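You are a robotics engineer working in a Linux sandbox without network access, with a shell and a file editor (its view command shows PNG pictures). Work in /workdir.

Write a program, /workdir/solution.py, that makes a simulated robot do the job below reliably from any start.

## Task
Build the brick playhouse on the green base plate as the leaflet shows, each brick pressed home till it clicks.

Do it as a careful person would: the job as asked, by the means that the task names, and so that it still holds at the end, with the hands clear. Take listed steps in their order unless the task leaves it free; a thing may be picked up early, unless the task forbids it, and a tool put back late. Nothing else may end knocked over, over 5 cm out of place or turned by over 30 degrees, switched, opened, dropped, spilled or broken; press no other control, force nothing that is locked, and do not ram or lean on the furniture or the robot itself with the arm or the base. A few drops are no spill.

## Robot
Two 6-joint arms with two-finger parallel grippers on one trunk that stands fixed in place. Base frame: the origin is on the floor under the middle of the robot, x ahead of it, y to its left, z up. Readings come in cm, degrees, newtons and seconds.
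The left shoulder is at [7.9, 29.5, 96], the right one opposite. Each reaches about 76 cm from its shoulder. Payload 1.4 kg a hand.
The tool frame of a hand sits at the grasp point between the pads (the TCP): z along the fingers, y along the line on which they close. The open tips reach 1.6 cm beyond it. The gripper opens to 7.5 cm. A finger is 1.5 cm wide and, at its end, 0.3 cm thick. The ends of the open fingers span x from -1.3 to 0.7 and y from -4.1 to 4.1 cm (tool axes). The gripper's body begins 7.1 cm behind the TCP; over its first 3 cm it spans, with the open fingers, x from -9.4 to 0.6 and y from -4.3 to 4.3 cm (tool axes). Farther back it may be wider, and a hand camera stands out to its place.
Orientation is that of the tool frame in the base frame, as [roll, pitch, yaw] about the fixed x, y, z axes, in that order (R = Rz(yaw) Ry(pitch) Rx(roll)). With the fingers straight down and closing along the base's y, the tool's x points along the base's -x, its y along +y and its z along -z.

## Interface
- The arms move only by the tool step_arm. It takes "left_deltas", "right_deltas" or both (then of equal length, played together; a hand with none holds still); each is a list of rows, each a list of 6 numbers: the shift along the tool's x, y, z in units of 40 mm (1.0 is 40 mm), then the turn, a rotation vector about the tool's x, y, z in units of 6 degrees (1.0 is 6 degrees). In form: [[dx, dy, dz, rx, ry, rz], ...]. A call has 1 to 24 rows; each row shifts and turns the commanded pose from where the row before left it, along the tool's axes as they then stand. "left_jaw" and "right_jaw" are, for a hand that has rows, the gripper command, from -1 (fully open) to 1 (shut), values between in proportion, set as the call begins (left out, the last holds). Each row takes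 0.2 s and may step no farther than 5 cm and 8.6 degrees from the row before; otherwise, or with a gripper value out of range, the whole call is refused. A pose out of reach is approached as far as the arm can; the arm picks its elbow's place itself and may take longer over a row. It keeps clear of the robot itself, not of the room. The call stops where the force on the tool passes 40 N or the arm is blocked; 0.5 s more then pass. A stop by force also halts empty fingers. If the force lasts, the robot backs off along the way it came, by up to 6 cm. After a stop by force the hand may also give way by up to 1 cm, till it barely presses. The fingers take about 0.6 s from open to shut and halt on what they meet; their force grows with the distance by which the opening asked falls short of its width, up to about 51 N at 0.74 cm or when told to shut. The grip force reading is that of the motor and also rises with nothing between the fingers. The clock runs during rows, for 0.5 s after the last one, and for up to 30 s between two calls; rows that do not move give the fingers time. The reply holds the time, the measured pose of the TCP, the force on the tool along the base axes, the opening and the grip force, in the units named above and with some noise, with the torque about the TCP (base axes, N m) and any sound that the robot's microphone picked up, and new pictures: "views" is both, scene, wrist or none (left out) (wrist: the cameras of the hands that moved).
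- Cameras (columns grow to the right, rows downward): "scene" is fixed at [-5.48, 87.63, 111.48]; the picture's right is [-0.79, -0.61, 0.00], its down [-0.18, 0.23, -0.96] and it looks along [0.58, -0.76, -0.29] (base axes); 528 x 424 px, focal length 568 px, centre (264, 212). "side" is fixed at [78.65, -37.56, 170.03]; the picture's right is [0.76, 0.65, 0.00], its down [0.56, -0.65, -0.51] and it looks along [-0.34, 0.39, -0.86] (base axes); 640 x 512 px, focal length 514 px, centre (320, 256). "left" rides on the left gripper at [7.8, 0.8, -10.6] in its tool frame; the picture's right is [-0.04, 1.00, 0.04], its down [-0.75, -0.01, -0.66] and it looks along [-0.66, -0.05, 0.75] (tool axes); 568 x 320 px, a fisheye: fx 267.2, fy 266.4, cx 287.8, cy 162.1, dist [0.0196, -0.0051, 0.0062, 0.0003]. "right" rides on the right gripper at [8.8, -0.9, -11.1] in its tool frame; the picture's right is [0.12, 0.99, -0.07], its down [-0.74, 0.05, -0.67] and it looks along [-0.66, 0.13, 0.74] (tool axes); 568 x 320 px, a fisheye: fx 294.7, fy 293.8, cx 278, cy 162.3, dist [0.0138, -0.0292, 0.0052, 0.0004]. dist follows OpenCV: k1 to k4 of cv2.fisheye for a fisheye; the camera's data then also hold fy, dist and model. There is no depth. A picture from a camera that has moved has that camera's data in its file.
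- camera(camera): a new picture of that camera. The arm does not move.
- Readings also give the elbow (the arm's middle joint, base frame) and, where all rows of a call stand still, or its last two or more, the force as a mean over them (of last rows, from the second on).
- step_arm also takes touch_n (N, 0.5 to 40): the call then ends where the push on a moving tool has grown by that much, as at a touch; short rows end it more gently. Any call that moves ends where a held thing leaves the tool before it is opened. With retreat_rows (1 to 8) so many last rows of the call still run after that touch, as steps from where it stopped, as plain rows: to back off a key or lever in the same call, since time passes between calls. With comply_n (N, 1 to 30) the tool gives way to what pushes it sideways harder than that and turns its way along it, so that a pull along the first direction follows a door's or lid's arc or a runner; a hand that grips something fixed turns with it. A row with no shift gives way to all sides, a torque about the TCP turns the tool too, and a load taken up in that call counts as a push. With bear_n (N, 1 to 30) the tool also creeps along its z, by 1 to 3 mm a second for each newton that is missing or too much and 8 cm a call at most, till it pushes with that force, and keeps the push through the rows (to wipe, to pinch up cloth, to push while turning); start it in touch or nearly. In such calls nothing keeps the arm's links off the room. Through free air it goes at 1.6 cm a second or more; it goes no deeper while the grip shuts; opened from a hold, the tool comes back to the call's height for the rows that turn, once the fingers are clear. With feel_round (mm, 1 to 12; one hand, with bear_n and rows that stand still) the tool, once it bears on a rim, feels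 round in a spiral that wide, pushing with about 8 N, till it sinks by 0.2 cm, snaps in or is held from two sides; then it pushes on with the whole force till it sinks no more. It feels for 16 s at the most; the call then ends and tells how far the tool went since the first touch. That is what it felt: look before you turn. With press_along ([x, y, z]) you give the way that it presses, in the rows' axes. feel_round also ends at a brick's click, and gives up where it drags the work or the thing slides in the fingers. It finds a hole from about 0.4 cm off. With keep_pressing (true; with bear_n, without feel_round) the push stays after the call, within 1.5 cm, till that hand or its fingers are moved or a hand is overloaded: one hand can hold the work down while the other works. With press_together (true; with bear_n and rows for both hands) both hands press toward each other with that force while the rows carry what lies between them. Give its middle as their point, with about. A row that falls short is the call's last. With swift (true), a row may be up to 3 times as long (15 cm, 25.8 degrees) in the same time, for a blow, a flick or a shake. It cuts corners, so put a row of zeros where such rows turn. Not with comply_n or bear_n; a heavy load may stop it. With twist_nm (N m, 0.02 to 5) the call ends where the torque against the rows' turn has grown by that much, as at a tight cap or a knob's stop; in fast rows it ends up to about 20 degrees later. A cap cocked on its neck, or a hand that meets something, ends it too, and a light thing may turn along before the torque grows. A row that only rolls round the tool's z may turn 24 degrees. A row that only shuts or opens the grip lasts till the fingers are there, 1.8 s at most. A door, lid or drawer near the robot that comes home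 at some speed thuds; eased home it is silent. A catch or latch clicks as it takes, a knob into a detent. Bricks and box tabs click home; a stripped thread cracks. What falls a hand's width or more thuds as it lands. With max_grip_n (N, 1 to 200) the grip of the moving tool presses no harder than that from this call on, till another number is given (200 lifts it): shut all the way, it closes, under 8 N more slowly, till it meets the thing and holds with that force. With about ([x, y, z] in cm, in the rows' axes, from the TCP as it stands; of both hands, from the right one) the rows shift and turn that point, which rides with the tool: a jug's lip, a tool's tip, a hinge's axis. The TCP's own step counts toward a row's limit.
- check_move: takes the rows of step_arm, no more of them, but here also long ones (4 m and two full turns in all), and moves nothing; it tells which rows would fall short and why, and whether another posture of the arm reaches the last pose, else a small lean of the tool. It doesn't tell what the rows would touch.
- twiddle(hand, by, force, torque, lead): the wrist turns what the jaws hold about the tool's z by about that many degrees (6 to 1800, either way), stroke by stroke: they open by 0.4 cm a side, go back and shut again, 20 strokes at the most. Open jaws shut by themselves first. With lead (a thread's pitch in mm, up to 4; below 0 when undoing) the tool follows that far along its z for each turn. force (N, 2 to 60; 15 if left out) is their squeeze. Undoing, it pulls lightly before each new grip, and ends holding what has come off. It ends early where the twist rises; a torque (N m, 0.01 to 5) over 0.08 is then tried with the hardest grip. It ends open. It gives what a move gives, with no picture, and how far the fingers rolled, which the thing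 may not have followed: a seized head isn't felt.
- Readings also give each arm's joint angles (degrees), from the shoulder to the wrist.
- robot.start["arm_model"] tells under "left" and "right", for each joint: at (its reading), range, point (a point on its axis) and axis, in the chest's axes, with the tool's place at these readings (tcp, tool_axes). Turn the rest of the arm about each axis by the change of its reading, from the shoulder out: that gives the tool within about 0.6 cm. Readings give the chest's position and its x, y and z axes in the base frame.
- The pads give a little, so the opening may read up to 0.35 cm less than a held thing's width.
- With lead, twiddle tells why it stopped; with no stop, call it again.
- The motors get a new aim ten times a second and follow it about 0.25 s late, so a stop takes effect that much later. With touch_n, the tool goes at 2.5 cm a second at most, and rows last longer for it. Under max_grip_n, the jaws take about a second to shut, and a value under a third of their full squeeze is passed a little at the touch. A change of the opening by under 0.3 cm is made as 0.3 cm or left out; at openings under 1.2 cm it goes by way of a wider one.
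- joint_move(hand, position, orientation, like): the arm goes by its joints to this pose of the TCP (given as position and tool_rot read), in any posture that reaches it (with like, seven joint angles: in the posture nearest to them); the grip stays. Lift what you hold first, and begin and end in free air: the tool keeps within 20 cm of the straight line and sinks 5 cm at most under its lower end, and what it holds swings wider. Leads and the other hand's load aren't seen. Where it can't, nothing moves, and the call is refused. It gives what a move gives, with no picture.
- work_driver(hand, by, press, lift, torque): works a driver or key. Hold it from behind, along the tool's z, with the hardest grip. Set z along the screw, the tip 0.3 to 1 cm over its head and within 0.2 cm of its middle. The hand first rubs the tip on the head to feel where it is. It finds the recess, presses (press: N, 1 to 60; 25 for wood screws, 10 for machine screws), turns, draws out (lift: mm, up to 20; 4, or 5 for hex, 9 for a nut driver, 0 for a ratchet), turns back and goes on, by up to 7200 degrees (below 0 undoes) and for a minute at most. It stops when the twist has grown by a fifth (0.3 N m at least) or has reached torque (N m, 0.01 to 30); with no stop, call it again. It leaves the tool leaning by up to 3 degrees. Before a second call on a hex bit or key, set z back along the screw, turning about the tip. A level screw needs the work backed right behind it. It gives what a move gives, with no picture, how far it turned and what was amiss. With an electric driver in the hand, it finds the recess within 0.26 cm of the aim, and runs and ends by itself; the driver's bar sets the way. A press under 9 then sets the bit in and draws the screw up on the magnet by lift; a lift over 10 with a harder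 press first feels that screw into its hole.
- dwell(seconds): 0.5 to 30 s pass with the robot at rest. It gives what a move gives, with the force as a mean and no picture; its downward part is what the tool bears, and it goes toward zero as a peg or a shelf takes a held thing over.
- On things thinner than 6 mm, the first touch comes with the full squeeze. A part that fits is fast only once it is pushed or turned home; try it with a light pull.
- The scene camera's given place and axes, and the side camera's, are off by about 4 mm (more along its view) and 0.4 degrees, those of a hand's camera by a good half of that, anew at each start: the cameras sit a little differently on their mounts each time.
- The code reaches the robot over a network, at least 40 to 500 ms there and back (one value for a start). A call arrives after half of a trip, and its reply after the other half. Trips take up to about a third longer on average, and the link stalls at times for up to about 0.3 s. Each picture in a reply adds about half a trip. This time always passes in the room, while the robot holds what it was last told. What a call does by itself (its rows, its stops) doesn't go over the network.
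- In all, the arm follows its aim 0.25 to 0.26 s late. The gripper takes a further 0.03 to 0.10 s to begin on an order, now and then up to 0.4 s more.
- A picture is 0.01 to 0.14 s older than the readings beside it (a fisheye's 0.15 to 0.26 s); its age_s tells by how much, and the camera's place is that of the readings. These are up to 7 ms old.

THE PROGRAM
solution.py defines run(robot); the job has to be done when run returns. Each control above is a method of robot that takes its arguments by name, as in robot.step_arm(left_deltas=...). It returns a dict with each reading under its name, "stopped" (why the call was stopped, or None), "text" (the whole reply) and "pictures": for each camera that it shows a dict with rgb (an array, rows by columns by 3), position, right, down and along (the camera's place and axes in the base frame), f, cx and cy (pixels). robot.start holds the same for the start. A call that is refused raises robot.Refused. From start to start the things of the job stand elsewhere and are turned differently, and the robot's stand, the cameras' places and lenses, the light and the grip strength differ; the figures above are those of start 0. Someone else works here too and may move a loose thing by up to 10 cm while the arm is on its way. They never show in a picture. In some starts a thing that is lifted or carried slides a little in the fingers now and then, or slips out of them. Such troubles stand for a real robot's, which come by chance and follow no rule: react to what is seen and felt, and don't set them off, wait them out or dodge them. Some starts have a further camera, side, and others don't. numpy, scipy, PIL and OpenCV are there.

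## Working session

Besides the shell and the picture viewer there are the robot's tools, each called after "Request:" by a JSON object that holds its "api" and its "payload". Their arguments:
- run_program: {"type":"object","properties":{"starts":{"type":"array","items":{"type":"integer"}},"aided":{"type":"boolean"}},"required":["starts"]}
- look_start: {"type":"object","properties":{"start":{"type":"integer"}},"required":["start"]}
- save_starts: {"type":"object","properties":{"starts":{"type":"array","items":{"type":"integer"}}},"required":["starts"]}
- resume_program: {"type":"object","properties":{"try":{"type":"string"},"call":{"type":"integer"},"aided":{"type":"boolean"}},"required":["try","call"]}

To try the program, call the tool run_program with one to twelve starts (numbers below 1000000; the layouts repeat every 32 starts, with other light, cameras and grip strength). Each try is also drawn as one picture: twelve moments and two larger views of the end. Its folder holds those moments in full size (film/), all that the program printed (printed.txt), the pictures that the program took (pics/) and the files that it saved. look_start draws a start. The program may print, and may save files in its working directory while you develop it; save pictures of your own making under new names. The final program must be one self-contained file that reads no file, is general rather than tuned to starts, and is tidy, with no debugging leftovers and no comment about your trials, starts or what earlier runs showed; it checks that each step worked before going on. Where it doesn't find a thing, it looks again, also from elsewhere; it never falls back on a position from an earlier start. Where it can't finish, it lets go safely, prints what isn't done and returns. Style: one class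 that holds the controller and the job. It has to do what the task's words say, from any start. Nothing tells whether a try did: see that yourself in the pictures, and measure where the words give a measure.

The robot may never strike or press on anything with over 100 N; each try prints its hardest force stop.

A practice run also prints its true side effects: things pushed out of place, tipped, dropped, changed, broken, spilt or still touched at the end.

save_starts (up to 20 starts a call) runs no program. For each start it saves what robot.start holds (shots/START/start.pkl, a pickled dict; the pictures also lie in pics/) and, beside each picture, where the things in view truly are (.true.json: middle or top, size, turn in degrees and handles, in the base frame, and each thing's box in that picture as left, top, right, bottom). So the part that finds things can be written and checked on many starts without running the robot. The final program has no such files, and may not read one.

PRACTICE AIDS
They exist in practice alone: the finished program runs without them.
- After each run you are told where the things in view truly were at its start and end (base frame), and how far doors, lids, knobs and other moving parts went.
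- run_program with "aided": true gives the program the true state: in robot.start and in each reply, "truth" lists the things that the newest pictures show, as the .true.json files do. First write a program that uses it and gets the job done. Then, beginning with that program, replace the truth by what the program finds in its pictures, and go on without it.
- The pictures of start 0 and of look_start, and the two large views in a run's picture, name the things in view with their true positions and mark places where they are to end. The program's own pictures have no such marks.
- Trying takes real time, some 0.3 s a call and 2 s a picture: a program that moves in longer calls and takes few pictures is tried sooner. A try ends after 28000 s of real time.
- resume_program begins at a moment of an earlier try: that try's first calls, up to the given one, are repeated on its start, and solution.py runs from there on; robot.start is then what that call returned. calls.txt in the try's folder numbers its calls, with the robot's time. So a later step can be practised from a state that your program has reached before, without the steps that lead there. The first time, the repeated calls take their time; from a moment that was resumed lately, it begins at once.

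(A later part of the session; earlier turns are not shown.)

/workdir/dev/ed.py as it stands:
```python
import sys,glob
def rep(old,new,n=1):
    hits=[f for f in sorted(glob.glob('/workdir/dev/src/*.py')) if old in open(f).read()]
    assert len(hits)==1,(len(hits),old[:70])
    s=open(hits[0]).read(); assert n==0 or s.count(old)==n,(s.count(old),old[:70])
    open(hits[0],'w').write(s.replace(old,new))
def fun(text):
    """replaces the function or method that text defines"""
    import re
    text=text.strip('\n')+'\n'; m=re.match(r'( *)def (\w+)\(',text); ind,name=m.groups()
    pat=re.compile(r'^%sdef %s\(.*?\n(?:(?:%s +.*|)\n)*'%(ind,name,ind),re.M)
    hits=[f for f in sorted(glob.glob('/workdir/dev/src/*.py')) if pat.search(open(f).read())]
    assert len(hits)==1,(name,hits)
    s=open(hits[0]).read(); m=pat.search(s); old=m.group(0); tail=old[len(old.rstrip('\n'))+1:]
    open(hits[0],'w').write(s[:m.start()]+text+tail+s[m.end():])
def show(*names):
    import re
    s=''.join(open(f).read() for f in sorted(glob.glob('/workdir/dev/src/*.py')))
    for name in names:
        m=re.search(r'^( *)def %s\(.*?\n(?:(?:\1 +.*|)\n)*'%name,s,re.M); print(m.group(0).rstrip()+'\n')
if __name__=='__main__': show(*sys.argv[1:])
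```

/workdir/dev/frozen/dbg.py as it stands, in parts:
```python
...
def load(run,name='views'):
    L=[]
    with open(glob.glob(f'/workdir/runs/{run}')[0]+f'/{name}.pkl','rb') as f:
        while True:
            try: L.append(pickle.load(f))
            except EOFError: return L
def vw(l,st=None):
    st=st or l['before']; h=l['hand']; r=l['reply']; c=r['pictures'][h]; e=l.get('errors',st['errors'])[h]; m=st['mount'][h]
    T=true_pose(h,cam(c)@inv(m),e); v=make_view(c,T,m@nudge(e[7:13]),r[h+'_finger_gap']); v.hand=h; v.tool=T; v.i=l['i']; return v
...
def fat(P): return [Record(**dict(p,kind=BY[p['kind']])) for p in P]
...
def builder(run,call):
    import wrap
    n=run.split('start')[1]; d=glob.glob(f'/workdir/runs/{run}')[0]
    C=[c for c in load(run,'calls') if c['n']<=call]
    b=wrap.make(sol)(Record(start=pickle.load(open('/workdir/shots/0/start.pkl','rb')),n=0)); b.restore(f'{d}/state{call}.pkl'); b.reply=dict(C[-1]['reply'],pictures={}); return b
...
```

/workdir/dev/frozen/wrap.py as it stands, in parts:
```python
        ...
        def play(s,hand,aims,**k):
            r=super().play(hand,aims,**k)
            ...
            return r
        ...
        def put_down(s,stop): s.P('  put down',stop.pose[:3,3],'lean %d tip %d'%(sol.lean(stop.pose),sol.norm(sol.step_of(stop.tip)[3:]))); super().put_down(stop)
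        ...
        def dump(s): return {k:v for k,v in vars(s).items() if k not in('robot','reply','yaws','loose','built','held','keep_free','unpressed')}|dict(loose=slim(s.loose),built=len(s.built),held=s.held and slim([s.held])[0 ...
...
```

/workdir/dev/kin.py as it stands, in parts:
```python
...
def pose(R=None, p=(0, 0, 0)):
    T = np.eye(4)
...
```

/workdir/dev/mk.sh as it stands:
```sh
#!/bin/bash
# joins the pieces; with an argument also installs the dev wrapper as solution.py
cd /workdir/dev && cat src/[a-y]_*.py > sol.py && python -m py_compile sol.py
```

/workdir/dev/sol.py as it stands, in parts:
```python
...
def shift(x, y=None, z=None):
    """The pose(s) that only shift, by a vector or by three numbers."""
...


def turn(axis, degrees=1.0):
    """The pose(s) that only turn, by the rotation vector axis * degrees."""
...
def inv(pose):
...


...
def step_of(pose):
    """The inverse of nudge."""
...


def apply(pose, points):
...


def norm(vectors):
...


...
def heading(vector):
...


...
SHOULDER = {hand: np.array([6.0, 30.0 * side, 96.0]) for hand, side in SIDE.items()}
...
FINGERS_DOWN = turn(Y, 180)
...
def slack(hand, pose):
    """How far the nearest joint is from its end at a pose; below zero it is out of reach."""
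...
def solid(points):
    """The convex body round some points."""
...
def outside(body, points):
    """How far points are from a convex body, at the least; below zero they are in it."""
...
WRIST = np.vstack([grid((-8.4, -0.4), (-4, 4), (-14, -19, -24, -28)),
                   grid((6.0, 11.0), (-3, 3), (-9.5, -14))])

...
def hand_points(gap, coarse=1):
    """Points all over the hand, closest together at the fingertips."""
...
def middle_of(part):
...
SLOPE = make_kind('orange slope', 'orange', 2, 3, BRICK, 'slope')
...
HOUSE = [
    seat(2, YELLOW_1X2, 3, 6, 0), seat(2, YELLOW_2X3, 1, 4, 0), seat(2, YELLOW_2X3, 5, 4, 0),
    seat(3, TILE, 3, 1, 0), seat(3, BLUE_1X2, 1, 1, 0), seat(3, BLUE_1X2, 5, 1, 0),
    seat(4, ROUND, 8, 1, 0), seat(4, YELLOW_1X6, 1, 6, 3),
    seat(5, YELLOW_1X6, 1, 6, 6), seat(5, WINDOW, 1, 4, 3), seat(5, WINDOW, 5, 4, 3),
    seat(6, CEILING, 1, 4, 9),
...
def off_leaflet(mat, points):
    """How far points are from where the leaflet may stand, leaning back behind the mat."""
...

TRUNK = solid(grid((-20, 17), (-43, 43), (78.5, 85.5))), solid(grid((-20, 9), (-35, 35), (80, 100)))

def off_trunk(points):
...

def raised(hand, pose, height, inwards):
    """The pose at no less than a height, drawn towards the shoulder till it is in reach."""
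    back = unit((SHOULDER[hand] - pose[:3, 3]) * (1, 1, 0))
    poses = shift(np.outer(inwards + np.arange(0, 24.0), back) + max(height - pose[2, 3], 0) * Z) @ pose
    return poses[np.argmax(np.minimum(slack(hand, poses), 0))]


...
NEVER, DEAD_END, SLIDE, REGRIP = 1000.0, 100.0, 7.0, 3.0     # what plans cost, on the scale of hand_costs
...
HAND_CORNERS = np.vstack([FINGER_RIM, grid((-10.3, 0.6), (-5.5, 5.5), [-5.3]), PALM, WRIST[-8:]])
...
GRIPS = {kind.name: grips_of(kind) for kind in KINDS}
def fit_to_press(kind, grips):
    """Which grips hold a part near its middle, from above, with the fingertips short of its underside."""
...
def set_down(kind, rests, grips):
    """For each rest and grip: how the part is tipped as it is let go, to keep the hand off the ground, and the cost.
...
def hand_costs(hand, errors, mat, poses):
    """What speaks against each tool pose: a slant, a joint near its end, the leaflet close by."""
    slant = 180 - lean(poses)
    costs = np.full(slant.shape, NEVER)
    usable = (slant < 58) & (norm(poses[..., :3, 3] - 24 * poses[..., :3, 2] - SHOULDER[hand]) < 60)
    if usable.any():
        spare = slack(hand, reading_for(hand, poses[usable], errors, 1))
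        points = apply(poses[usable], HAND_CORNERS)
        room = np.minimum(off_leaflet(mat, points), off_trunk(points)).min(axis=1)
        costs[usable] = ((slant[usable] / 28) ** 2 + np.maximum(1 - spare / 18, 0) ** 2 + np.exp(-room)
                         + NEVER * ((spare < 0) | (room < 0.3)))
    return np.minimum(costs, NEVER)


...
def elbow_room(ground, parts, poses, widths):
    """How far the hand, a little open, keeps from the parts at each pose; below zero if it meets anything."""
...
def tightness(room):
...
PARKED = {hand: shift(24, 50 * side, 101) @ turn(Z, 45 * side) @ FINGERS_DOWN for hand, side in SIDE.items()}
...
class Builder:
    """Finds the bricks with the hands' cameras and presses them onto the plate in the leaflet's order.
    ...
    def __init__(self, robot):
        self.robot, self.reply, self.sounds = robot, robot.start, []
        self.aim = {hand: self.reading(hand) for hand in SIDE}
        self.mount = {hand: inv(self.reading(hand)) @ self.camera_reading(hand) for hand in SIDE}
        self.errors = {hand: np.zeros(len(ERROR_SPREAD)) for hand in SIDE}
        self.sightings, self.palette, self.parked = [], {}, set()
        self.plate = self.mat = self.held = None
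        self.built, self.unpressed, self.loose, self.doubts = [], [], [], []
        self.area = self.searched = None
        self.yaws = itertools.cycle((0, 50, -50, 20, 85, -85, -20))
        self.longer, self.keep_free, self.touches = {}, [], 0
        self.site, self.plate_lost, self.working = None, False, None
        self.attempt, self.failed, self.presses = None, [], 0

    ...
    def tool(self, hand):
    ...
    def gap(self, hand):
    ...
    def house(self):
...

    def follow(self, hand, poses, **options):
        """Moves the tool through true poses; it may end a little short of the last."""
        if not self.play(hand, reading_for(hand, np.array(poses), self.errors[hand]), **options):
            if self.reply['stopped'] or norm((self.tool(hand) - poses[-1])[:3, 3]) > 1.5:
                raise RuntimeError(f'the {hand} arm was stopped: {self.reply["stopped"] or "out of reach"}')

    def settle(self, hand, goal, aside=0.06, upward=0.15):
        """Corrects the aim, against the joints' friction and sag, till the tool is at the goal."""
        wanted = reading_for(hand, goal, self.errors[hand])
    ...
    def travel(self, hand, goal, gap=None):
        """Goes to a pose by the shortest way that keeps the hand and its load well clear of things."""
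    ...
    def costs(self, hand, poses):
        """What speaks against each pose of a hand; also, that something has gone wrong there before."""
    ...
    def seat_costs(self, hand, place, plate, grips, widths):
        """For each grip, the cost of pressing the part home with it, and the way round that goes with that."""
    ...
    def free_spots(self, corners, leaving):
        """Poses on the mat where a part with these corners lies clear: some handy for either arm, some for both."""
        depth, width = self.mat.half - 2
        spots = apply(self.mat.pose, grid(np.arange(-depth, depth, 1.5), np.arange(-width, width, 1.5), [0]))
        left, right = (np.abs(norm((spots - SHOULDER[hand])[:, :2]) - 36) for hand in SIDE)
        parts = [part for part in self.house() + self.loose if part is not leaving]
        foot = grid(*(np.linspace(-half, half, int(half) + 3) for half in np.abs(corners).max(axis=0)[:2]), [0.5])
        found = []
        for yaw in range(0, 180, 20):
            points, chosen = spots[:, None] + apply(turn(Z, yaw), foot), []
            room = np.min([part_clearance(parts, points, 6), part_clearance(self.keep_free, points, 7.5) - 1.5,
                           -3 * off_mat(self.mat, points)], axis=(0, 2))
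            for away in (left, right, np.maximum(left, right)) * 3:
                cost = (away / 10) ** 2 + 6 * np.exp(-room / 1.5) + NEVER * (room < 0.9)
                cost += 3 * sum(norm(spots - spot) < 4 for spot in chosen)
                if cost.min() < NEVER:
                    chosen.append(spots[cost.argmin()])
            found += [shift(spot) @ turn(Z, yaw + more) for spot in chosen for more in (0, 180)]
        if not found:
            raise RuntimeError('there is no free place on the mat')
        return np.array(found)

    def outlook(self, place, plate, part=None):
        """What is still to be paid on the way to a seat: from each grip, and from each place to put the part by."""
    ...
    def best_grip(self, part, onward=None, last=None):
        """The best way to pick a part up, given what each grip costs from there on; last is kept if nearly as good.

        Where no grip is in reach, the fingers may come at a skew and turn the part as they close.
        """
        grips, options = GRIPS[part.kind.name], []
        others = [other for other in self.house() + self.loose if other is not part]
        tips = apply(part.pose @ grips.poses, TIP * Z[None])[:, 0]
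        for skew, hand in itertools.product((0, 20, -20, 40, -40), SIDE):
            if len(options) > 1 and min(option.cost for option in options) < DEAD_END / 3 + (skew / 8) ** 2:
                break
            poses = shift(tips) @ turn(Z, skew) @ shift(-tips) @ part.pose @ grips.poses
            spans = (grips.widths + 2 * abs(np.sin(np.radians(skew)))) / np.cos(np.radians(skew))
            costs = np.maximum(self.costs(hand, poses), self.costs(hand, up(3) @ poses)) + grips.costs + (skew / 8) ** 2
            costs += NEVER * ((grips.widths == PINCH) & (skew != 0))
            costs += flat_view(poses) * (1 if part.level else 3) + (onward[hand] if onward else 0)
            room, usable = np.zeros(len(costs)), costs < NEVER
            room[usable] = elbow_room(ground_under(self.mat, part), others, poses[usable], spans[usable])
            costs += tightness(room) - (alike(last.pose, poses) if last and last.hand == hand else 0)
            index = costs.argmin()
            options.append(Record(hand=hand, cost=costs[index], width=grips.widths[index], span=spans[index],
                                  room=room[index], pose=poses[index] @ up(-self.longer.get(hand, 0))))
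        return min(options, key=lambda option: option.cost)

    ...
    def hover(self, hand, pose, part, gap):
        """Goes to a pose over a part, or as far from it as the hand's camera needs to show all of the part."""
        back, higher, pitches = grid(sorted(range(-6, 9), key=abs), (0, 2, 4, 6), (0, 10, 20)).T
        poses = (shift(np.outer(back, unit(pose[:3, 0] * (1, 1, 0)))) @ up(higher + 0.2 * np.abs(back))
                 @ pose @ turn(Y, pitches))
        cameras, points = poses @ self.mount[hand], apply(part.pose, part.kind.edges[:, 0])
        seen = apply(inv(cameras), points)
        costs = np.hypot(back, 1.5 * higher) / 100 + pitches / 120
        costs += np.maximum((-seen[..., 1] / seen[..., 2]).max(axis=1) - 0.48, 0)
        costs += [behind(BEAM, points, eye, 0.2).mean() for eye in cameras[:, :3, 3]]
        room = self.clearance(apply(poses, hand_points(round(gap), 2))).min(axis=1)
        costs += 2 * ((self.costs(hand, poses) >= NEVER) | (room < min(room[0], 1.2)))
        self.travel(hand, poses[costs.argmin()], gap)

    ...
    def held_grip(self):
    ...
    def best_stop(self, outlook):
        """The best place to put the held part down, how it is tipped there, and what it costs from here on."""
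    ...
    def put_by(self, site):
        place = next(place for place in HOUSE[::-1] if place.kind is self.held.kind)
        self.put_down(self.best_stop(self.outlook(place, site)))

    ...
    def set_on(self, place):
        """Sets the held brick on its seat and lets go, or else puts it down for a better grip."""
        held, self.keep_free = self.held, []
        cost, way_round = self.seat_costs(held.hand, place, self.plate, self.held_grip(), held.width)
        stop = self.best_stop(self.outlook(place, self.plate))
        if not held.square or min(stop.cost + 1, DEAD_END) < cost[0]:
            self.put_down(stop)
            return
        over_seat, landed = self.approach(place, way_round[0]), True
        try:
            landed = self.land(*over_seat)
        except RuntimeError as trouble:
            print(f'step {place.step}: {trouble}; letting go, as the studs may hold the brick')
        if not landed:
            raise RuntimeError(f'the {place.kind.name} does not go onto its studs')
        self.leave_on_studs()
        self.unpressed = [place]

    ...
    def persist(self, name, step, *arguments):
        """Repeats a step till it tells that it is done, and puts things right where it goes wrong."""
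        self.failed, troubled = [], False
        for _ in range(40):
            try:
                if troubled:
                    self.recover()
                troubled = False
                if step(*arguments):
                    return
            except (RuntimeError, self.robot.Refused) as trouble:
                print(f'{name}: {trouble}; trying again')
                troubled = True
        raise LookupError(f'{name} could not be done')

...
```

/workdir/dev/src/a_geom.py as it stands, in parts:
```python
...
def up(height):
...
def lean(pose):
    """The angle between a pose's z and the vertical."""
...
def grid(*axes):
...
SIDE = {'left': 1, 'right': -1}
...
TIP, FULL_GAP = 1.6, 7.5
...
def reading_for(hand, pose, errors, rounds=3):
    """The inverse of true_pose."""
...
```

```bash
cd /workdir && cat > solution.py <<'EOF'
import sys,pickle; sys.path.insert(0,'/workdir/dev/frozen')
from sol import *
def run(robot):
    b=Builder(robot); h='right'
    b.travel('left',PARKED['left']); b.parked.add('left'); b.travel(h,shift(32,-28,84)@FINGERS_DOWN,5.0)
    rng=np.random.default_rng(0); out=[]; P=hand_points(5,1)
    while len(out)<1100:
        low=len(out)%3>0
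        p=np.array([rng.uniform(13,27),rng.uniform(-55,5),rng.uniform(73,84) if low else rng.uniform(78,98)])
        T=shift(p)@turn(Z,heading(p-SHOULDER[h])+rng.uniform(-110,110))@FINGERS_DOWN@turn(Y,rng.uniform(-45,45))@turn(X,rng.normal(0,8))
        c=off_trunk(apply(T,P)).min()
        if slack(h,T)<2 or not(-2.5<c<(1.5 if low else 5)): continue
        rows=[(step_of(inv(b.aim[h])@T)/(4,4,4,6,6,6)).tolist()]
        r=robot.check_move(right_deltas=rows)
        out.append((T,c,r['text']))
        if len(out)<4: print(round(c,1),r['text'][:400],list(r))
    pickle.dump(out,open('cm.pkl','wb'))
EOF
```

```text
(no output)
```

Request:
{"api": "run_program", "payload": {"starts": [0], "aided": true}}

```text
start 0: the program ran to its end; ended at 110 s after 1102 calls; force stops 0; side effects: none; picture: runs/032_start0/film.png
truly, at the start (base frame, cm): green base plate middle [50.9, 14.0, 75.4], turned 3.0 degrees; yellow two-by-three brick middle [57.6, 41.1, 76.1], turned 176.0 degrees; yellow two-by-three brick middle [47.8, 47.5, 76.1], turned -63.0 degrees; yellow one-by-two brick middle [61.5, 24.8, 76.1], turned 116.0 degrees; grey two-by-two building tile middle [58.7, -17.5, 75.2], turned 94.0 degrees; blue one-by-two brick middle [50.7, 53.2, 76.1], turned -179.0 degrees; blue one-by-two brick middle [40.3, 53.0, 76.1], turned -67.0 degrees; yellow one-by-six brick middle [40.9, -20.6, 76.1], turned 94.0 degrees; red round brick middle [56.9, -32.8, 75.2], turned 162.0 degrees; yellow one-by-six brick middle [40.5, -4.9, 76.1], turned 65.0 degrees; white one-by-two window frame middle [40.5, 43.2, 77.0], turned -112.0 degrees; white one-by-two window frame middle [35.8, 17.5, 76.1], turned 80.0 degrees; white three-by-six building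 plate middle [39.8, 28.9, 75.4], turned -103.0 degrees; yellow two-by-three brick middle [47.7, -16.0, 76.1], turned 30.0 degrees; orange two-by-three sloped brick middle [52.7, -4.1, 76.1], turned 142.0 degrees; orange two-by-three sloped brick middle [33.0, -17.9, 75.2], turned -165.0 degrees
truly, at the end (base frame, cm): green base plate middle [50.9, 14.0, 75.4], turned 3.0 degrees; yellow two-by-three brick middle [57.6, 41.1, 76.1], turned 176.0 degrees; yellow two-by-three brick middle [47.8, 47.5, 76.1], turned -63.0 degrees; yellow one-by-two brick middle [61.5, 24.8, 76.1], turned 116.0 degrees; grey two-by-two building tile middle [58.7, -17.5, 75.2], turned 94.0 degrees; blue one-by-two brick middle [50.7, 53.2, 76.1], turned -179.0 degrees; blue one-by-two brick middle [40.3, 53.0, 76.1], turned -67.0 degrees; yellow one-by-six brick middle [40.9, -20.6, 76.1], turned 94.0 degrees; red round brick middle [56.9, -32.8, 75.2], turned 162.0 degrees; yellow one-by-six brick middle [40.5, -4.9, 76.1], turned 65.0 degrees; white one-by-two window frame middle [40.5, 43.2, 77.0], turned -112.0 degrees; white one-by-two window frame middle [35.8, 17.5, 76.1], turned 80.0 degrees; white three-by-six building plate middle [39.8, 28.9, 75.4], turned -103.0 degrees; yellow two-by-three brick middle [47.7, -16.0, 76.1], turned 30.0 degrees; orange two-by-three sloped brick middle [52.7, -4.1, 76.1], turned 142.0 degrees; orange two-by-three sloped brick middle [33.0, -17.9, 75.2], turned -165.0 degrees
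-2.0 every row is in reach ['stopped', 'text', 'every row is in reach', 'truth', 'pictures']
-2.0 right hand would fall short: row 1 (row 1: the arm would meet the robot's body; short by 4.1 cm and 18.0 degrees; no clear posture reaches the last pose from here) ['stopped', 'text', 'right hand would fall short', 'truth', 'pictures']
-0.1 every row is in reach ['stopped', 'text', 'every row is in reach', 'truth', 'pictures']
```

```bash
cd /workdir/dev && cat > tcm.py <<'EOF'
from dbg import *
import collections
D=pickle.load(open('../runs/032_start0/cm.pkl','rb'))
print(collections.Counter(re.sub(r'[-\d.]+','N',t)[-110:] for T,c,t in D).most_common(8))
P=hand_points(5,1)
grp=np.where(P[:,0]>5,'cam',np.where(P[:,2]>-3,'tip',np.where(P[:,2]>-6,'root',np.where(P[:,2]>-11,'palm','wrist'))))
R=collections.defaultdict(list)
for T,c,t in D:
    W=apply(T,P); o=np.array([outside(b,W) for b in TRUNK]); k,i=np.unravel_index(o.argmin(),o.shape)
    face=['x','y','z'][np.abs(TRUNK[k].planes[(TRUNK[k].planes@np.r_[W[i],1]).argmax(),:3]).argmax()]
    if face=='z': face='top' if W[i,2]>82 else 'under'
    R[k,grp[i],face].append((c,'every row' in t))
for k in sorted(R):
    a=np.array(R[k]); print(k[0],k[1],k[2],' '.join('%.1f:%d/%d'%(lo,a[m,1].sum(),m.sum()) for lo in np.arange(-2.5,5,.5) for m in [(a[:,0]>=lo)&(a[:,0]<lo+.5)] if m.any()))
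EOF
python tcm.py
```

```text
[('every row is in reach', 691), ('osture reaches the last pose from here; it does with the tool turned by [N, N, N] degrees about the base axes)', 241), ("rm would meet the robot's body; short by N cm and N degrees; no clear posture reaches the last pose from here)", 131), ("rm would meet the robot's body; short by N cm and N degrees; another posture of the arm reaches the last pose)", 37)]
0 cam top -2.5:0/27 -2.0:3/16 -1.5:9/15 -1.0:10/14 -0.5:22/23 0.0:13/13 0.5:17/17 1.0:14/14 1.5:2/2 2.0:1/1 2.5:4/4 3.0:2/2 4.0:2/2 4.5:2/2
0 cam under -2.5:0/7 -2.0:1/6 -1.5:0/2 -1.0:0/1 -0.5:0/2
0 cam x -2.5:1/8 -2.0:4/6 -1.5:1/2 -1.0:3/4 -0.5:5/5 0.0:11/11 0.5:6/6 1.0:7/7 1.5:1/1 3.5:1/1
0 cam y -2.5:0/3 -1.5:1/3 -1.0:1/1 -0.5:1/1 0.0:1/3 0.5:3/3 4.0:1/1
0 palm top -2.5:0/5 -2.0:0/2 -1.5:0/1 -1.0:1/3 -0.5:1/1 0.0:1/1 0.5:4/4 1.0:3/3
0 palm under -2.5:0/13 -2.0:0/2 -1.5:0/1 -1.0:1/1
0 palm x -2.5:1/11 -2.0:5/11 -1.5:10/12 -1.0:7/10 -0.5:12/12 0.0:15/15 0.5:10/11 1.0:13/13 1.5:2/2 2.0:1/1 3.0:2/2 4.5:2/2
0 palm y -2.5:0/1 -1.5:0/3 -0.5:1/2 0.0:2/2 0.5:3/3 1.0:2/2 3.0:2/2
0 root top -2.5:0/12 -2.0:1/4 -1.5:1/9 -1.0:4/10 -0.5:3/6 0.0:9/9 0.5:4/4 1.0:7/7 1.5:3/3 2.5:1/1 3.0:1/1 3.5:2/2 4.0:1/1
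0 root under -2.0:0/2 -1.0:1/3 0.0:1/2
0 root x -2.5:0/14 -2.0:3/19 -1.5:5/15 -1.0:8/9 -0.5:10/11 0.0:20/20 0.5:9/9 1.0:20/20 1.5:2/2 2.0:2/2 2.5:2/2 3.5:1/1 4.0:1/1
0 root y -2.5:0/3 -2.0:0/1 -1.5:0/2 -1.0:0/6 -0.5:3/8 0.0:2/3 0.5:0/1 1.0:5/5 1.5:0/1 2.0:1/1
0 tip top -2.5:0/6 -2.0:0/4 -1.5:0/5 -1.0:0/7 -0.5:2/3 0.0:4/4 0.5:1/4 1.0:3/3 1.5:4/4 2.0:3/3 2.5:1/1 3.0:4/4 3.5:2/2 4.5:3/3
0 tip under -2.5:0/2 -2.0:0/4 -1.5:0/4 -1.0:1/2 -0.5:1/1 0.0:0/1 0.5:1/1 1.0:3/3
0 tip x -2.5:0/18 -2.0:0/20 -1.5:0/23 -1.0:5/20 -0.5:12/17 0.0:17/17 0.5:24/25 1.0:11/11 1.5:7/7 2.0:3/3 2.5:5/5 3.0:6/6 3.5:3/3 4.0:6/6 4.5:8/8
0 tip y -2.5:0/1 -2.0:0/3 -1.5:0/1 -1.0:0/4 -0.5:1/4 0.0:1/3 1.0:2/4 1.5:0/1 2.5:1/1 3.0:1/1 4.0:1/1 4.5:1/1
1 cam top -2.5:2/3 -2.0:1/1 -1.5:0/1 -1.0:1/1 -0.5:3/3 0.0:2/2 0.5:3/3 1.0:2/2 2.0:4/4 2.5:3/3 3.0:3/3 3.5:3/3 4.5:3/3
1 cam x -2.5:2/7 -2.0:6/11 -1.5:5/11 -1.0:3/5 -0.5:14/14 0.0:3/4 0.5:4/4 1.0:9/9 1.5:5/5 2.0:3/3 2.5:3/3 3.0:6/6 3.5:5/5 4.0:1/1 4.5:1/1
1 cam y -2.5:0/2 -2.0:1/2 -1.5:0/1 -1.0:1/1 -0.5:1/2 0.0:0/1 1.0:1/1 1.5:1/1 3.0:2/2 3.5:1/1
1 palm top 2.5:1/1
1 palm x -2.5:1/2 -2.0:1/1 -1.5:1/1 -1.0:0/1 -0.5:1/1 0.5:2/3 1.5:1/1 2.0:2/2 2.5:1/1 3.0:3/3 3.5:1/1 4.0:1/1
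1 palm y 2.0:1/1 2.5:1/1 4.5:1/1
1 root top -2.0:1/1 -1.5:1/1 -1.0:1/1 -0.5:1/1 0.0:1/1 1.0:1/1 1.5:2/2
1 root x -2.0:3/3 -1.5:2/2 -1.0:2/2 -0.5:1/1 0.0:1/1 0.5:1/2 1.0:2/2 2.0:2/2 4.5:2/2
1 root y 1.0:1/1 2.0:1/1 4.0:1/1
1 tip x -1.0:1/1 -0.5:1/1 0.5:1/1 2.0:1/1
1 wrist top -2.5:1/1
1 wrist x -1.5:0/2 -0.5:0/1
```

```bash
cd /workdir/dev && cat > tbeam.py <<'EOF'
from dbg import *
rng=np.random.default_rng(1)
for run,call,c,yaw in (('031_start259',594,(18,-36,74.3),-94),('031_start250',488,(18.3,-31,75.3),-41)):
    b=builder(run,call); p0=[p for p in b.loose if p.kind is SLOPE][0]; print(middle_of(p0),heading(p0.pose[:3,0]),p0.pose[:3,2],b.errors['right'][:7],b.mat.pose[2,3])
    o=b.outlook(HOUSE[16],b.plate,p0); out=[]; mat=b.mat.pose.copy()
    for k in range(40):
        b.errors['right'][:3]=rng.normal(0,(1.3,2.5,2)); d=rng.normal(0,(.45,.5,.35)); t=(k%2 or yaw==-41)*10+rng.normal(0,2)
        part=Record(kind=SLOPE,pose=shift(c+d)@turn(Y,-t)@turn(Z,yaw)@up(-.96),level=False,score=.8); b.loose=[part]
        g=b.best_grip(part,o.onward); out.append('%d/%d'%(g.cost,180-lean(g.pose)))
    print(*out)
EOF
python tbeam.py; python - <<'EOF'
from ed import *
rep("solid(grid((-20, 17), (-43, 43), (78.5, 85.5)))","solid(grid((-20, 17), (-44, 44), (78.5, 86)))")
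rep("grid((6.0, 11.0), (-3, 3), (-9.5, -14))","grid((6.5, 10.8), (-2.6, 2.6), (-10.4, -14))")
rep("""        spare = slack(hand, reading_for(hand, poses[usable], errors, 1))
        points = apply(poses[usable], HAND_CORNERS)
        room = np.minimum(off_leaflet(mat, points), off_trunk(points)).min(axis=1)
""","""        readings = reading_for(hand, poses[usable], errors, 1)
        spare = slack(hand, readings)
        room = np.minimum(off_leaflet(mat, apply(poses[usable], HAND_CORNERS)) - 0.3,
                          off_trunk(apply(readings, HAND_CORNERS))).min(axis=1)
""")
rep("((spare < 0) | (room < 0.3))","((spare < 0) | (room < 0.1))")
rep("""        Where no grip is in reach, the fingers may come at a skew and turn the part as they close.""",
"""        Where no grip is in reach, the fingers may come at another slant, or at a skew and turn the part as they close.""")
rep("for skew, hand in itertools.product((0, 20, -20, 40, -40), SIDE):","for skew, pitch, hand in itertools.product((0, 20, -20, 40, -40), (0, 5.6), SIDE):")
rep("""            poses = shift(tips) @ turn(Z, skew) @ shift(-tips) @ part.pose @ grips.poses
""","""            poses = shift(tips) @ turn(Z, skew) @ shift(-tips) @ part.pose @ grips.poses @ up(TIP) @ turn(Y, pitch) @ up(-TIP)
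""")
rep("if len(options) > 1 and min(","if options and hand == 'left' and min(")
EOF
sh mk.sh; python tbeam.py; grep -n "^SIDE" src/a_geom.py
```

```text
[ 17.76 -36.99  74.46] -93.16879089754352 [-0.18  0.01  0.98] [-0.42  3.4  -0.01 -0.08 -0.68 -0.07  1.91] 74.05267060560558
10/23 10/12 10/22 10/24 9/21 11/25 10/21 9/14 9/13 11/23 10/23 12/26 10/20 10/12 10/20 10/23 10/24 9/14 8/12 9/14 10/22 11/25 10/20 8/12 10/25 9/12 8/14 9/15 8/13 10/24 11/23 10/12 10/21 10/22 1005/12 10/12 10/21 9/15 8/16 11/22
[ 18.16 -30.55  75.27] -40.20655448525951 [-0.17  0.03  0.99] [ 0.29 -2.39 -2.42 -0.04  0.47  0.17 -1.38] 75.05471150905211
11/37 14/26 12/38 12/37 10/27 15/27 15/27 13/37 13/17 11/36 10/36 12/37 15/24 15/25 9/28 10/36 15/27 12/37 15/28 12/37 10/36 10/37 13/27 11/37 13/27 12/37 14/38 11/37 13/25 14/38 11/37 15/28 12/17 14/26 11/35 15/27 15/25 14/25 10/27 11/37
[ 17.76 -36.99  74.46] -93.16879089754352 [-0.18  0.01  0.98] [-0.42  3.4  -0.01 -0.08 -0.68 -0.07  1.91] 74.05267060560558
8/12 9/12 9/11 10/24 9/9 9/13 10/10 8/14 9/13 9/12 10/23 9/14 10/9 8/12 9/8 9/12 10/24 10/14 8/12 9/14 10/11 9/14 10/20 8/12 10/25 8/12 10/25 9/15 8/13 8/13 8/12 8/12 10/21 9/11 10/18 8/12 8/10 8/15 8/16 10/22
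[ 18.16 -30.55  75.27] -40.20655448525951 [-0.17  0.03  0.99] [ 0.29 -2.39 -2.42 -0.04  0.47  0.17 -1.38] 75.05471150905211
12/37 14/26 12/38 12/37 11/38 15/27 14/27 13/37 9/34 13/25 11/36 13/37 15/24 15/25 13/28 11/36 15/27 12/37 15/28 12/37 10/36 11/37 13/27 12/37 13/27 13/26 14/38 11/37 13/25 14/38 13/26 14/28 9/34 14/26 11/35 15/27 15/25 14/25 10/27 13/26
94:SIDE = {'left': 1, 'right': -1}
```

```bash
cd /workdir/dev && ./cl 031_start259 594 601 | cut -c1-130; python - <<'EOF'
from dbg import *
L=load('031_start259'); b=builder('031_start259',594)
for i in (164,165,166):
    l=L[i]; v=vw(l); K=fat(l['before']['loose']); print(i,[(p.kind.name[-6:],middle_of(p),round(lean(p.pose)),round(p.score,2)) for p in K if middle_of(p)[0]<26])
b.loose=K; p=[p for p in K if p.kind is SLOPE][0]; print(b.best_grip(p).cost)
EOF
./pv 031_start259:164,165 after z=1.1
```

```text
594 l 0 [43.4 -1.6 90. ] lag [-0.  -0.   0.2] sl 10 gap 6.34 F [-0.  1. -0.] slack 8   
595 l 23 [ 24.1  50.2 101.1] lag [-0.1 -0.2 -0.2] sl 1 gap 6.34 F [1. 0. 2.] slack -0   
596 r 9 [ 21.7 -36.8  80.6] lag [-0.3  0.2  0.1] sl 18 gap 4.86 F [ 2. -1. -2.] slack 9 {'gap': np.float64(4.92)}  
597 r 0 [ 21.7 -36.7  80.6] lag [-0.3  0.2  0.1] sl 18 gap 4.86 F [ 1. -0. -1.] slack 37   
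598 r 21 [ 21.2 -31.2  88.7] lag [-0.2  0.   0.2] sl 24 gap 7.46 F [2. 0. 0.] slack 8 {'gap': 7.5}  
599 r 0 [ 21.2 -31.2  88.7] lag [-0.2  0.   0.2] sl 24 gap 7.46 F [2. 0. 1.] slack 13   
600 r 19 [ 22.7 -38.1  86.3] lag [-0.1  0.1  0.2] sl 24 gap 7.46 F [-1. -1.  1.] slack 13 {'gap': 7.5}  
601 r 0 [ 22.7 -38.1  86.3] lag [-0.1  0.1  0.2] sl 24 gap 7.46 F [ 0. -1.  1.] slack 20   
164 [(' plate', array([ 10.74, -32.25,  72.17]), 178, np.float64(0.67)), (' slope', array([ 17.76, -36.99,  74.46]), 10, np.float64(0.75)), ('window', array([ 12.07, -53.69,  75.51]), 93, np.float64(0.55)), (' brick', array([13.21, 29.  , 74.95]), 91, np.float64(0.55))]
165 [(' plate', array([ 10.74, -32.25,  72.17]), 178, np.float64(0.67)), ('window', array([ 12.07, -53.69,  75.51]), 93, np.float64(0.55)), (' brick', array([13.21, 29.  , 74.95]), 91, np.float64(0.55)), (' slope', array([ 16.86, -36.87,  73.38]), 1, np.float64(0.83))]
166 [(' plate', array([ 10.74, -32.25,  72.17]), 178, np.float64(0.67)), ('window', array([ 12.07, -53.69,  75.51]), 93, np.float64(0.55)), (' brick', array([13.21, 29.  , 74.95]), 91, np.float64(0.55)), (' slope', array([ 16.93, -37.09,  74.94]), 79, np.float64(0.52))]
4.488495009608569
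```

View /workdir/v/a.png

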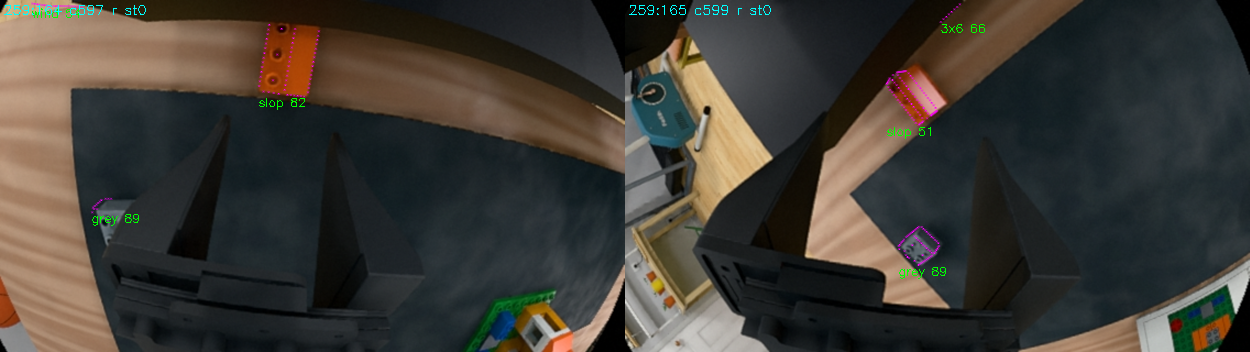

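```bash
cd /workdir/dev && python - <<'EOF'
from dbg import *
L=load('031_start259'); b=builder('031_start259',594)
b.loose=fat(L[165]['before']['loose']); p=[p for p in b.loose if p.kind is SLOPE][0]; o=b.outlook(HOUSE[16],b.plate,p); P=p.pose
for dz in (.5,0,-.5,-1):
    out=[]
    for dx in (-1.5,-1,-.5,0,.5):
        p.pose=shift(dx,0,dz)@P; g=b.best_grip(p,o.onward); out.append('%d/%d'%(g.cost,180-lean(g.pose)))
    print(dz,*out)
EOF
```

```text
0.5 11/23 10/23 9/23 9/23 10/23
0 11/23 9/23 9/23 9/23 11/23
-0.5 1005/11 1005/11 1005/11 1005/11 1005/11
-1 1005/11 1005/11 1005/11 1005/11 1005/11
```

```bash
cd /workdir && sed -n '/=== 15/,$p' runs/031_start231/log.txt | grep -v "held sc" | cut -c1-120 | head -16; for r in 231:8 259:0 259:8 280:7 281:8; do sed -n "/=== ${r#*:} yellow/,/grip [lr]/p" runs/031_start${r%:*}/log.txt | cut -c1-120; done
```

```text
[554|160] === 15 orange slope t 1282.4 cpu 71 min 47.6
[554|160] pick orange slope [52.64 12.1  76.55] lean 0 sc 0.86
[561|161]   grip left sc 0.88 slant 0 miss [-0.04 -0.03 -0.17] {'right': 0.09, 'left': -0.12}
[564|162]   put down [43.69 21.4  75.75] lean 0 tip 0
[570|163] pick orange slope [43.69 21.4  76.71] lean 0 sc 0.80
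[576|164]   grip left sc 0.90 slant 0 miss [ 0.1  -0.03  0.14] {'right': 0.09, 'left': -0.12}
[579|165]   put down [43.69 21.4  75.75] lean 0 tip 0
[585|166] pick orange slope [43.69 21.4  76.71] lean 0 sc 0.80
[592|167]   grip left sc 0.90 slant 0 miss [ 0.06 -0.01  0.06] {'right': 0.09, 'left': -0.12}
[595|168]   put down [43.69 21.4  75.75] lean 0 tip 0
[601|169] pick orange slope [43.69 21.4  76.71] lean 0 sc 0.80
[607|170]   grip left sc 0.91 slant 0 miss [0.14 0.02 0.06] {'right': 0.09, 'left': -0.12}
[610|171]   put down [43.69 21.4  75.75] lean 0 tip 0
[616|172] pick orange slope [43.69 21.4  76.71] lean 0 sc 0.80
[620|173]   grip left sc 0.91 slant 0 miss [-0.05  0.16 -0.17] {'right': 0.09, 'left': -0.12}
[623|174]   put down [43.69 21.4  75.75] lean 0 tip 0
[325|93] === 8 yellow 1x6 brick t 760.0 cpu 46 min 28.5
[325|93] pick yellow 1x6 brick [ 59.79 -26.45  77.6 ] lean 0 sc 0.85
step 5: the yellow 1x6 brick is not where it was; trying again
[327|94] pick yellow 1x6 brick [ 54.14 -32.73  76.86] lean 0 sc 0.92
[335|95]   grip right sc 0.94 slant 0 miss [-0.03 -0.13 -0.09] {'right': 0.02, 'left': -0.12}
[63|26] === 0 yellow 1x2 brick t 182.4 cpu 16 min 3.4
[63|26] pick yellow 1x2 brick [ 22.79 -42.31  74.85] lean 0 sc 0.88
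step 2: the yellow 1x2 brick is not where it was; trying again
[66|27] pick yellow 1x2 brick [36.45 37.8  73.76] lean 0 sc 0.80
[74|28]   grip left sc 0.83 slant 0 miss [ 0.02 -0.01  0.12] {'left': 0.13}
[297|89] === 8 yellow 1x6 brick t 711.3 cpu 47 min 25.9
[297|89] pick yellow 1x6 brick [ 20.81 -45.27  75.04] lean 0 sc 0.88
[302|90]   grip right sc 0.91 slant 22 miss [-0.04 -0.05  0.05] {'left': 0.13, 'right': -0.02}
[275|84] === 7 yellow 1x6 brick t 567.7 cpu 41 min 20.2
[275|84] pick yellow 1x6 brick [ 32.4  -12.36  75.74] lean 0 sc 0.94
step 4: the yellow 1x6 brick is not where it was; trying again
[278|85] pick yellow 1x6 brick [ 37.49 -19.6   75.71] lean 0 sc 0.91
[283|86]   grip right sc 0.94 slant 0 miss [-0.   -0.02  0.07] {'left': 0.03, 'right': 0.02}
[271|85] === 8 yellow 1x6 brick t 628.8 cpu 56 min 21.9
[271|85] pick yellow 1x6 brick [ 24.98 -21.94  76.08] lean 0 sc 0.88
step 5: there is no way to grip the yellow 1x6 brick; trying again
[273|86] pick yellow 1x6 brick [ 25.   -22.72  76.22] lean 179 sc 0.75
[280|88]   grip right sc 0.88 slant 10 miss [-0.03 -0.02  0.02] {'left': -0.24, 'right': -0.12}
```

```bash
cd /workdir/dev && python ed.py alike; python - <<'EOF'
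from dbg import *
L=load('031_start231'); b=builder('031_start231',554); place=HOUSE[15]; G=GRIPS[SLOPE.name]
print(b.plate[:3,3],heading(b.plate[:3,0]))
for h in SIDE:
    c,_=b.seat_costs(h,place,b.plate,G.poses,G.widths); i=np.argsort(c)[:5]; print(h,c[i],[(G.poses[k][:3,3],G.poses[k][:3,2]) for k in i[:3]])
b.longer={'left':-.12,'right':.09}
for i in (162,165,168,171):
    st=L[i]['before']; b.held=fat([st['held']])[0]; b.loose=fat(st['loose']); b.errors=st['errors']; g=b.held_grip()
    P=b.plate@place.pose@g
    beside = [p for p in b.built if p.pose[2, 3] + p.kind.size[2] > place.pose[2, 3] + 0.1]
    print(i,b.held.square,g[0,:3,3],g[0,:3,2],b.seat_costs('left',place,b.plate,g,b.held.width)[0],fit_to_press(SLOPE,g),b.costs('left',P),b.costs('left',up(3)@P),'stop',b.best_stop(b.outlook(place,b.plate)).cost,L[i]['reply']['left_finger_gap'],b.held.width)
EOF
```

```text
def alike(pose, others):
    """Which of the others are within a finger's width and about 8 degrees of a pose."""
    difference = (others - pose)[..., :3, :]
    return (norm(difference[..., 3]) < 1.5) & (norm(norm(difference[..., :3])) < 0.2)

[45.94 -3.64 75.64] 114.13175283048398
left [ 4.88  5.06  5.13  5.59 11.68] [(array([1.31, 0.  , 2.51]), array([-0.38,  0.  , -0.92])), (array([0.61, 0.  , 2.51]), array([-0.38,  0.  , -0.92])), (array([0.61, 0.  , 2.86]), array([-0.38,  0.  , -0.92]))]
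right [0.   0.   0.   0.   0.01] [(array([-0.7 ,  0.  ,  2.41]), array([ 0.,  0., -1.])), (array([-0.  ,  0.  ,  2.76]), array([ 0.,  0., -1.])), (array([-0.  ,  0.  ,  2.41]), array([ 0.,  0., -1.]))]
162 True [ 0.02 -0.49  2.26] [ 0.  0. -1.] [2000.] [ True] [1000.] [1000.] stop 6.002279482044294 4.65 4.800000000000001
165 True [-0.05 -0.46  2.59] [ 0.  0. -1.] [2000.] [ True] [1000.] [1000.] stop 6.0023111541087015 4.67 4.800000000000001
168 True [ 0.   -0.46  2.43] [ 0.  0. -1.] [2000.] [ True] [1000.] [1000.] stop 6.0023270484667375 4.67 4.800000000000001
171 True [-0.02 -0.46  2.39] [-0.  0. -1.] [2000.] [ True] [1000.] [1000.] stop 6.002308214888882 4.67 4.800000000000001
```

```bash
cd /workdir/dev && cat > tloop.py <<'EOF'
from dbg import *
L=load('031_start231'); b=builder('031_start231',554); place=HOUSE[15]; G=GRIPS[SLOPE.name]
st=L[165]['before']; b.held=fat([st['held']])[0]; b.loose=fat(st['loose']); b.errors=st['errors']
print([(p.kind.name[-8:],middle_of(p)[:2].round(),round(p.score,2)) for p in b.loose],b.mat.pose[:2,3],b.mat.half)
o=b.outlook(place,b.plate); self=b
tips, tipping = set_down(self.held.kind, o.rests, self.held_grip() @ up(-0.4))
stops = o.spots @ o.rests; poses = stops @ tips[:, 0] @ self.held_grip()
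costs = self.costs(self.held.hand, poses) + tipping[:, 0]
h=(costs+o.from_stop)[:,0]
for k in np.argsort(h)[:8]:
    part = Record(kind=SLOPE, pose=stops[k,0], level=True)
    g=b.best_grip(part,o.onward)
    print(stops[k,0,:2,3],'%d'%heading(stops[k,0,:3,0]),'%.1f'%h[k],elbow_room(b.mat,b.house()+b.loose,poses[k],np.array([5.8])),g.hand,'%.1f'%g.cost)
print(np.sort(h)[::20]); s=b.best_stop(o); print(s.pose[:2,3],heading(s.pose[:3,0]),s.cost)
b.held=None; b.loose.append(s); o=b.outlook(place,b.plate,s); g=b.best_grip(s,o.onward); print(g.hand,g.cost,g.width,(inv(s.pose)@g.pose)[:3])
print(inv(st['held']['pose'])[:3])
EOF
python tloop.py
```

```text
[('ge slope', array([55., 20.]), np.float64(0.87)), ('x2 brick', array([40., 11.]), np.float64(0.85)), ('e window', array([22., 31.]), np.float64(0.6))] [54.96 -9.2 ] [16.19 42.44]
[40.7   6.03] -59 3.0 [-0.53] right 0.4
[45.03  7.96] -59 3.2 [-0.74] left 4.0
[44.14 16.92] -100 6.0 [1.75] left 3.0
[43.69 21.4 ] -80 6.0 [3.] left 3.0
[45.93 14.08] -120 6.0 [1.65] left 3.0
[41.76 25.73] 80 6.0 [3.] left 3.0
[41.76 25.73] -80 6.0 [3.] left 3.0
[46.09 27.66] -100 6.0 [3.] left 3.0
[   3.      6.      6.      6.91 1003.   1003.01 1006.01 1006.01 1012.24]
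[43.69 21.4 ] -80.00000000000003 6.002311154108705
left 3.001516925738666 4.800000000000001 [[-1.   -0.    0.    0.  ]
 [ 0.    1.    0.    0.  ]
 [-0.    0.   -1.    2.28]]
[[-1.    0.    0.   -0.05]
 [ 0.    1.    0.   -0.46]
 [-0.    0.   -1.    2.47]]
```

```bash
cd /workdir/dev && python - <<'EOF'
from ed import *
fun('''
    def best_stop(self, place, plate):
        """The best place to put the held part down on its way to a seat, and what it costs from here on.

        An outlook leaves out what stands round a stop; where that spoils its best ones, a new outlook is made without them.
        """
        for _ in range(5):
            outlook, cramped, best = self.outlook(place, plate), [], None
            tips, tipping = set_down(self.held.kind, outlook.rests, self.held_grip() @ up(-0.4))
            stops = outlook.spots @ outlook.rests
            poses = stops @ tips[:, 0] @ self.held_grip()
            costs = self.costs(self.held.hand, poses) + tipping[:, 0]
            hoped, ground = costs + outlook.from_stop, Record(pose=up(-0.4) @ self.mat.pose, half=self.mat.half)
            for index in zip(*np.unravel_index(np.argsort(hoped, axis=None)[:30], hoped.shape)):
                if best and hoped[index] > best.cost - 0.3:
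                    break
                stop = Record(kind=self.held.kind, pose=stops[index], level=True, score=0.8, detail=0, tip=tips[index[1], 0])
                room = elbow_room(ground, self.house() + self.loose, poses[index][None], np.array([self.held.width + 1]))
                stop.cost = costs[index] + tightness(room[0]) + REGRIP
                if stop.cost < NEVER:
                    stop.cost += min(self.best_grip(stop, outlook.onward).cost, DEAD_END)
                cramped += [outlook.spots[index[0], 0]] * int(stop.cost > hoped[index] + REGRIP)
                best = stop if not best or stop.cost < best.cost else best
            self.cramped += cramped
            if not cramped or best.cost < hoped.min() + REGRIP / 2:
                break
        return best
''')
rep("self.put_down(self.best_stop(self.outlook(place, site)))","self.put_down(self.best_stop(place, site))")
rep("self.best_stop(self.outlook(place, self.plate))","self.best_stop(place, self.plate)")
rep("self.failed, troubled = [], False","self.failed, self.cramped, troubled = [], [], False")
rep("self.attempt, self.failed, self.presses = None, [], 0","self.attempt, self.failed, self.cramped, self.presses = None, [], [], 0")
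rep("""            for away in (left, right, np.maximum(left, right)) * 3:
                cost = (away / 10) ** 2 + 6 * np.exp(-room / 1.5) + NEVER * (room < 0.9)
""","""            cramped = sum(norm(spots - pose[:3, 3]) < 2.5 for pose in self.cramped if round(heading(pose[:3, 0])) % 180 == yaw)
            for away in (left, right, np.maximum(left, right)) * 3:
                cost = (away / 10) ** 2 + 6 * np.exp(-room / 1.5) + 20 * cramped + NEVER * (room < 0.9)
""")
rep('''def raised(hand''','''def ahead_of_trunk(poses, gap):
    """The poses, each moved ahead or up by as little as keeps the hand clear of the robot's trunk."""
    steps = shift(np.array([size * way for size in np.arange(0, 2, 0.2) for way in (X, Z)]))
    poses, points = poses.copy(), hand_points(round(gap), 2)
    for index in np.flatnonzero(off_trunk(apply(poses, points)).min(axis=1) < 0.1):
        moved = steps @ poses[index]
        poses[index] = moved[np.minimum(off_trunk(apply(moved, points)).min(axis=1), 0.25).argmax()]
    return poses


def raised(hand''')
fun('''
    def follow(self, hand, poses, **options):
        """Moves the tool through true poses; it may end a little short of the last."""
        aims = ahead_of_trunk(reading_for(hand, np.array(poses), self.errors[hand]), options.get('gap') or self.gap(hand))
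        if not self.play(hand, aims, **options):
            if self.reply['stopped'] or norm((self.tool(hand) - poses[-1])[:3, 3]) > 1.5:
                raise RuntimeError(f'the {hand} arm was stopped: {self.reply["stopped"] or "out of reach"}')
''')
rep("""        costs += 2 * ((self.costs(hand, poses) >= NEVER) | (room < min(room[0], 1.2)))""",
"""        costs += 2 * ((self.costs(hand, poses) >= NEVER) | (room < np.clip(room[0], 0.6, 1.2)))""")
EOF
grep -n "best_stop" src/*.py wrap.py; sh mk.sh; cat > tloop.py <<'EOF'
from dbg import *
L=load('031_start231'); b=builder('031_start231',554); place=HOUSE[15]; b.cramped=[]
st=L[165]['before']; b.held=fat([st['held']])[0]; b.loose=fat(st['loose']); b.errors=st['errors']
for k in range(5):
    t=time.time(); s=b.best_stop(place,b.plate); c=b.seat_costs(b.held.hand,place,b.plate,b.held_grip(),b.held.width)[0]
    print(b.held.hand,c,s.pose[:2,3],heading(s.pose[:3,0]),s.cost,len(b.cramped),'%.1fs'%(time.time()-t))
    if c[0]<s.cost+1: break
    b.held=None; b.loose.append(s); o=b.outlook(place,b.plate,s); g=b.best_grip(s,o.onward); b.loose.pop()
    b.held=Record(hand=g.hand,kind=SLOPE,width=g.width,pose=inv(g.pose)@s.pose); b.tool=lambda h:g.pose
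EOF
python tloop.py
```

```text
src/n_hands.py:117:    def best_stop(self, place, plate):
src/n_hands.py:167:        self.put_down(self.best_stop(place, site))
src/q_job.py:29:        stop = self.best_stop(place, self.plate)
left [2000.] [46.22 11.1 ] 40.0 7.756669995778768 3 0.5s
left [2000.] [44.88  9.46] -19.999999999999993 5.663300769206848 3 0.2s
right [0.] [ 45.89 -31.14] 100.0 3.0022733042297824 3 0.2s
```

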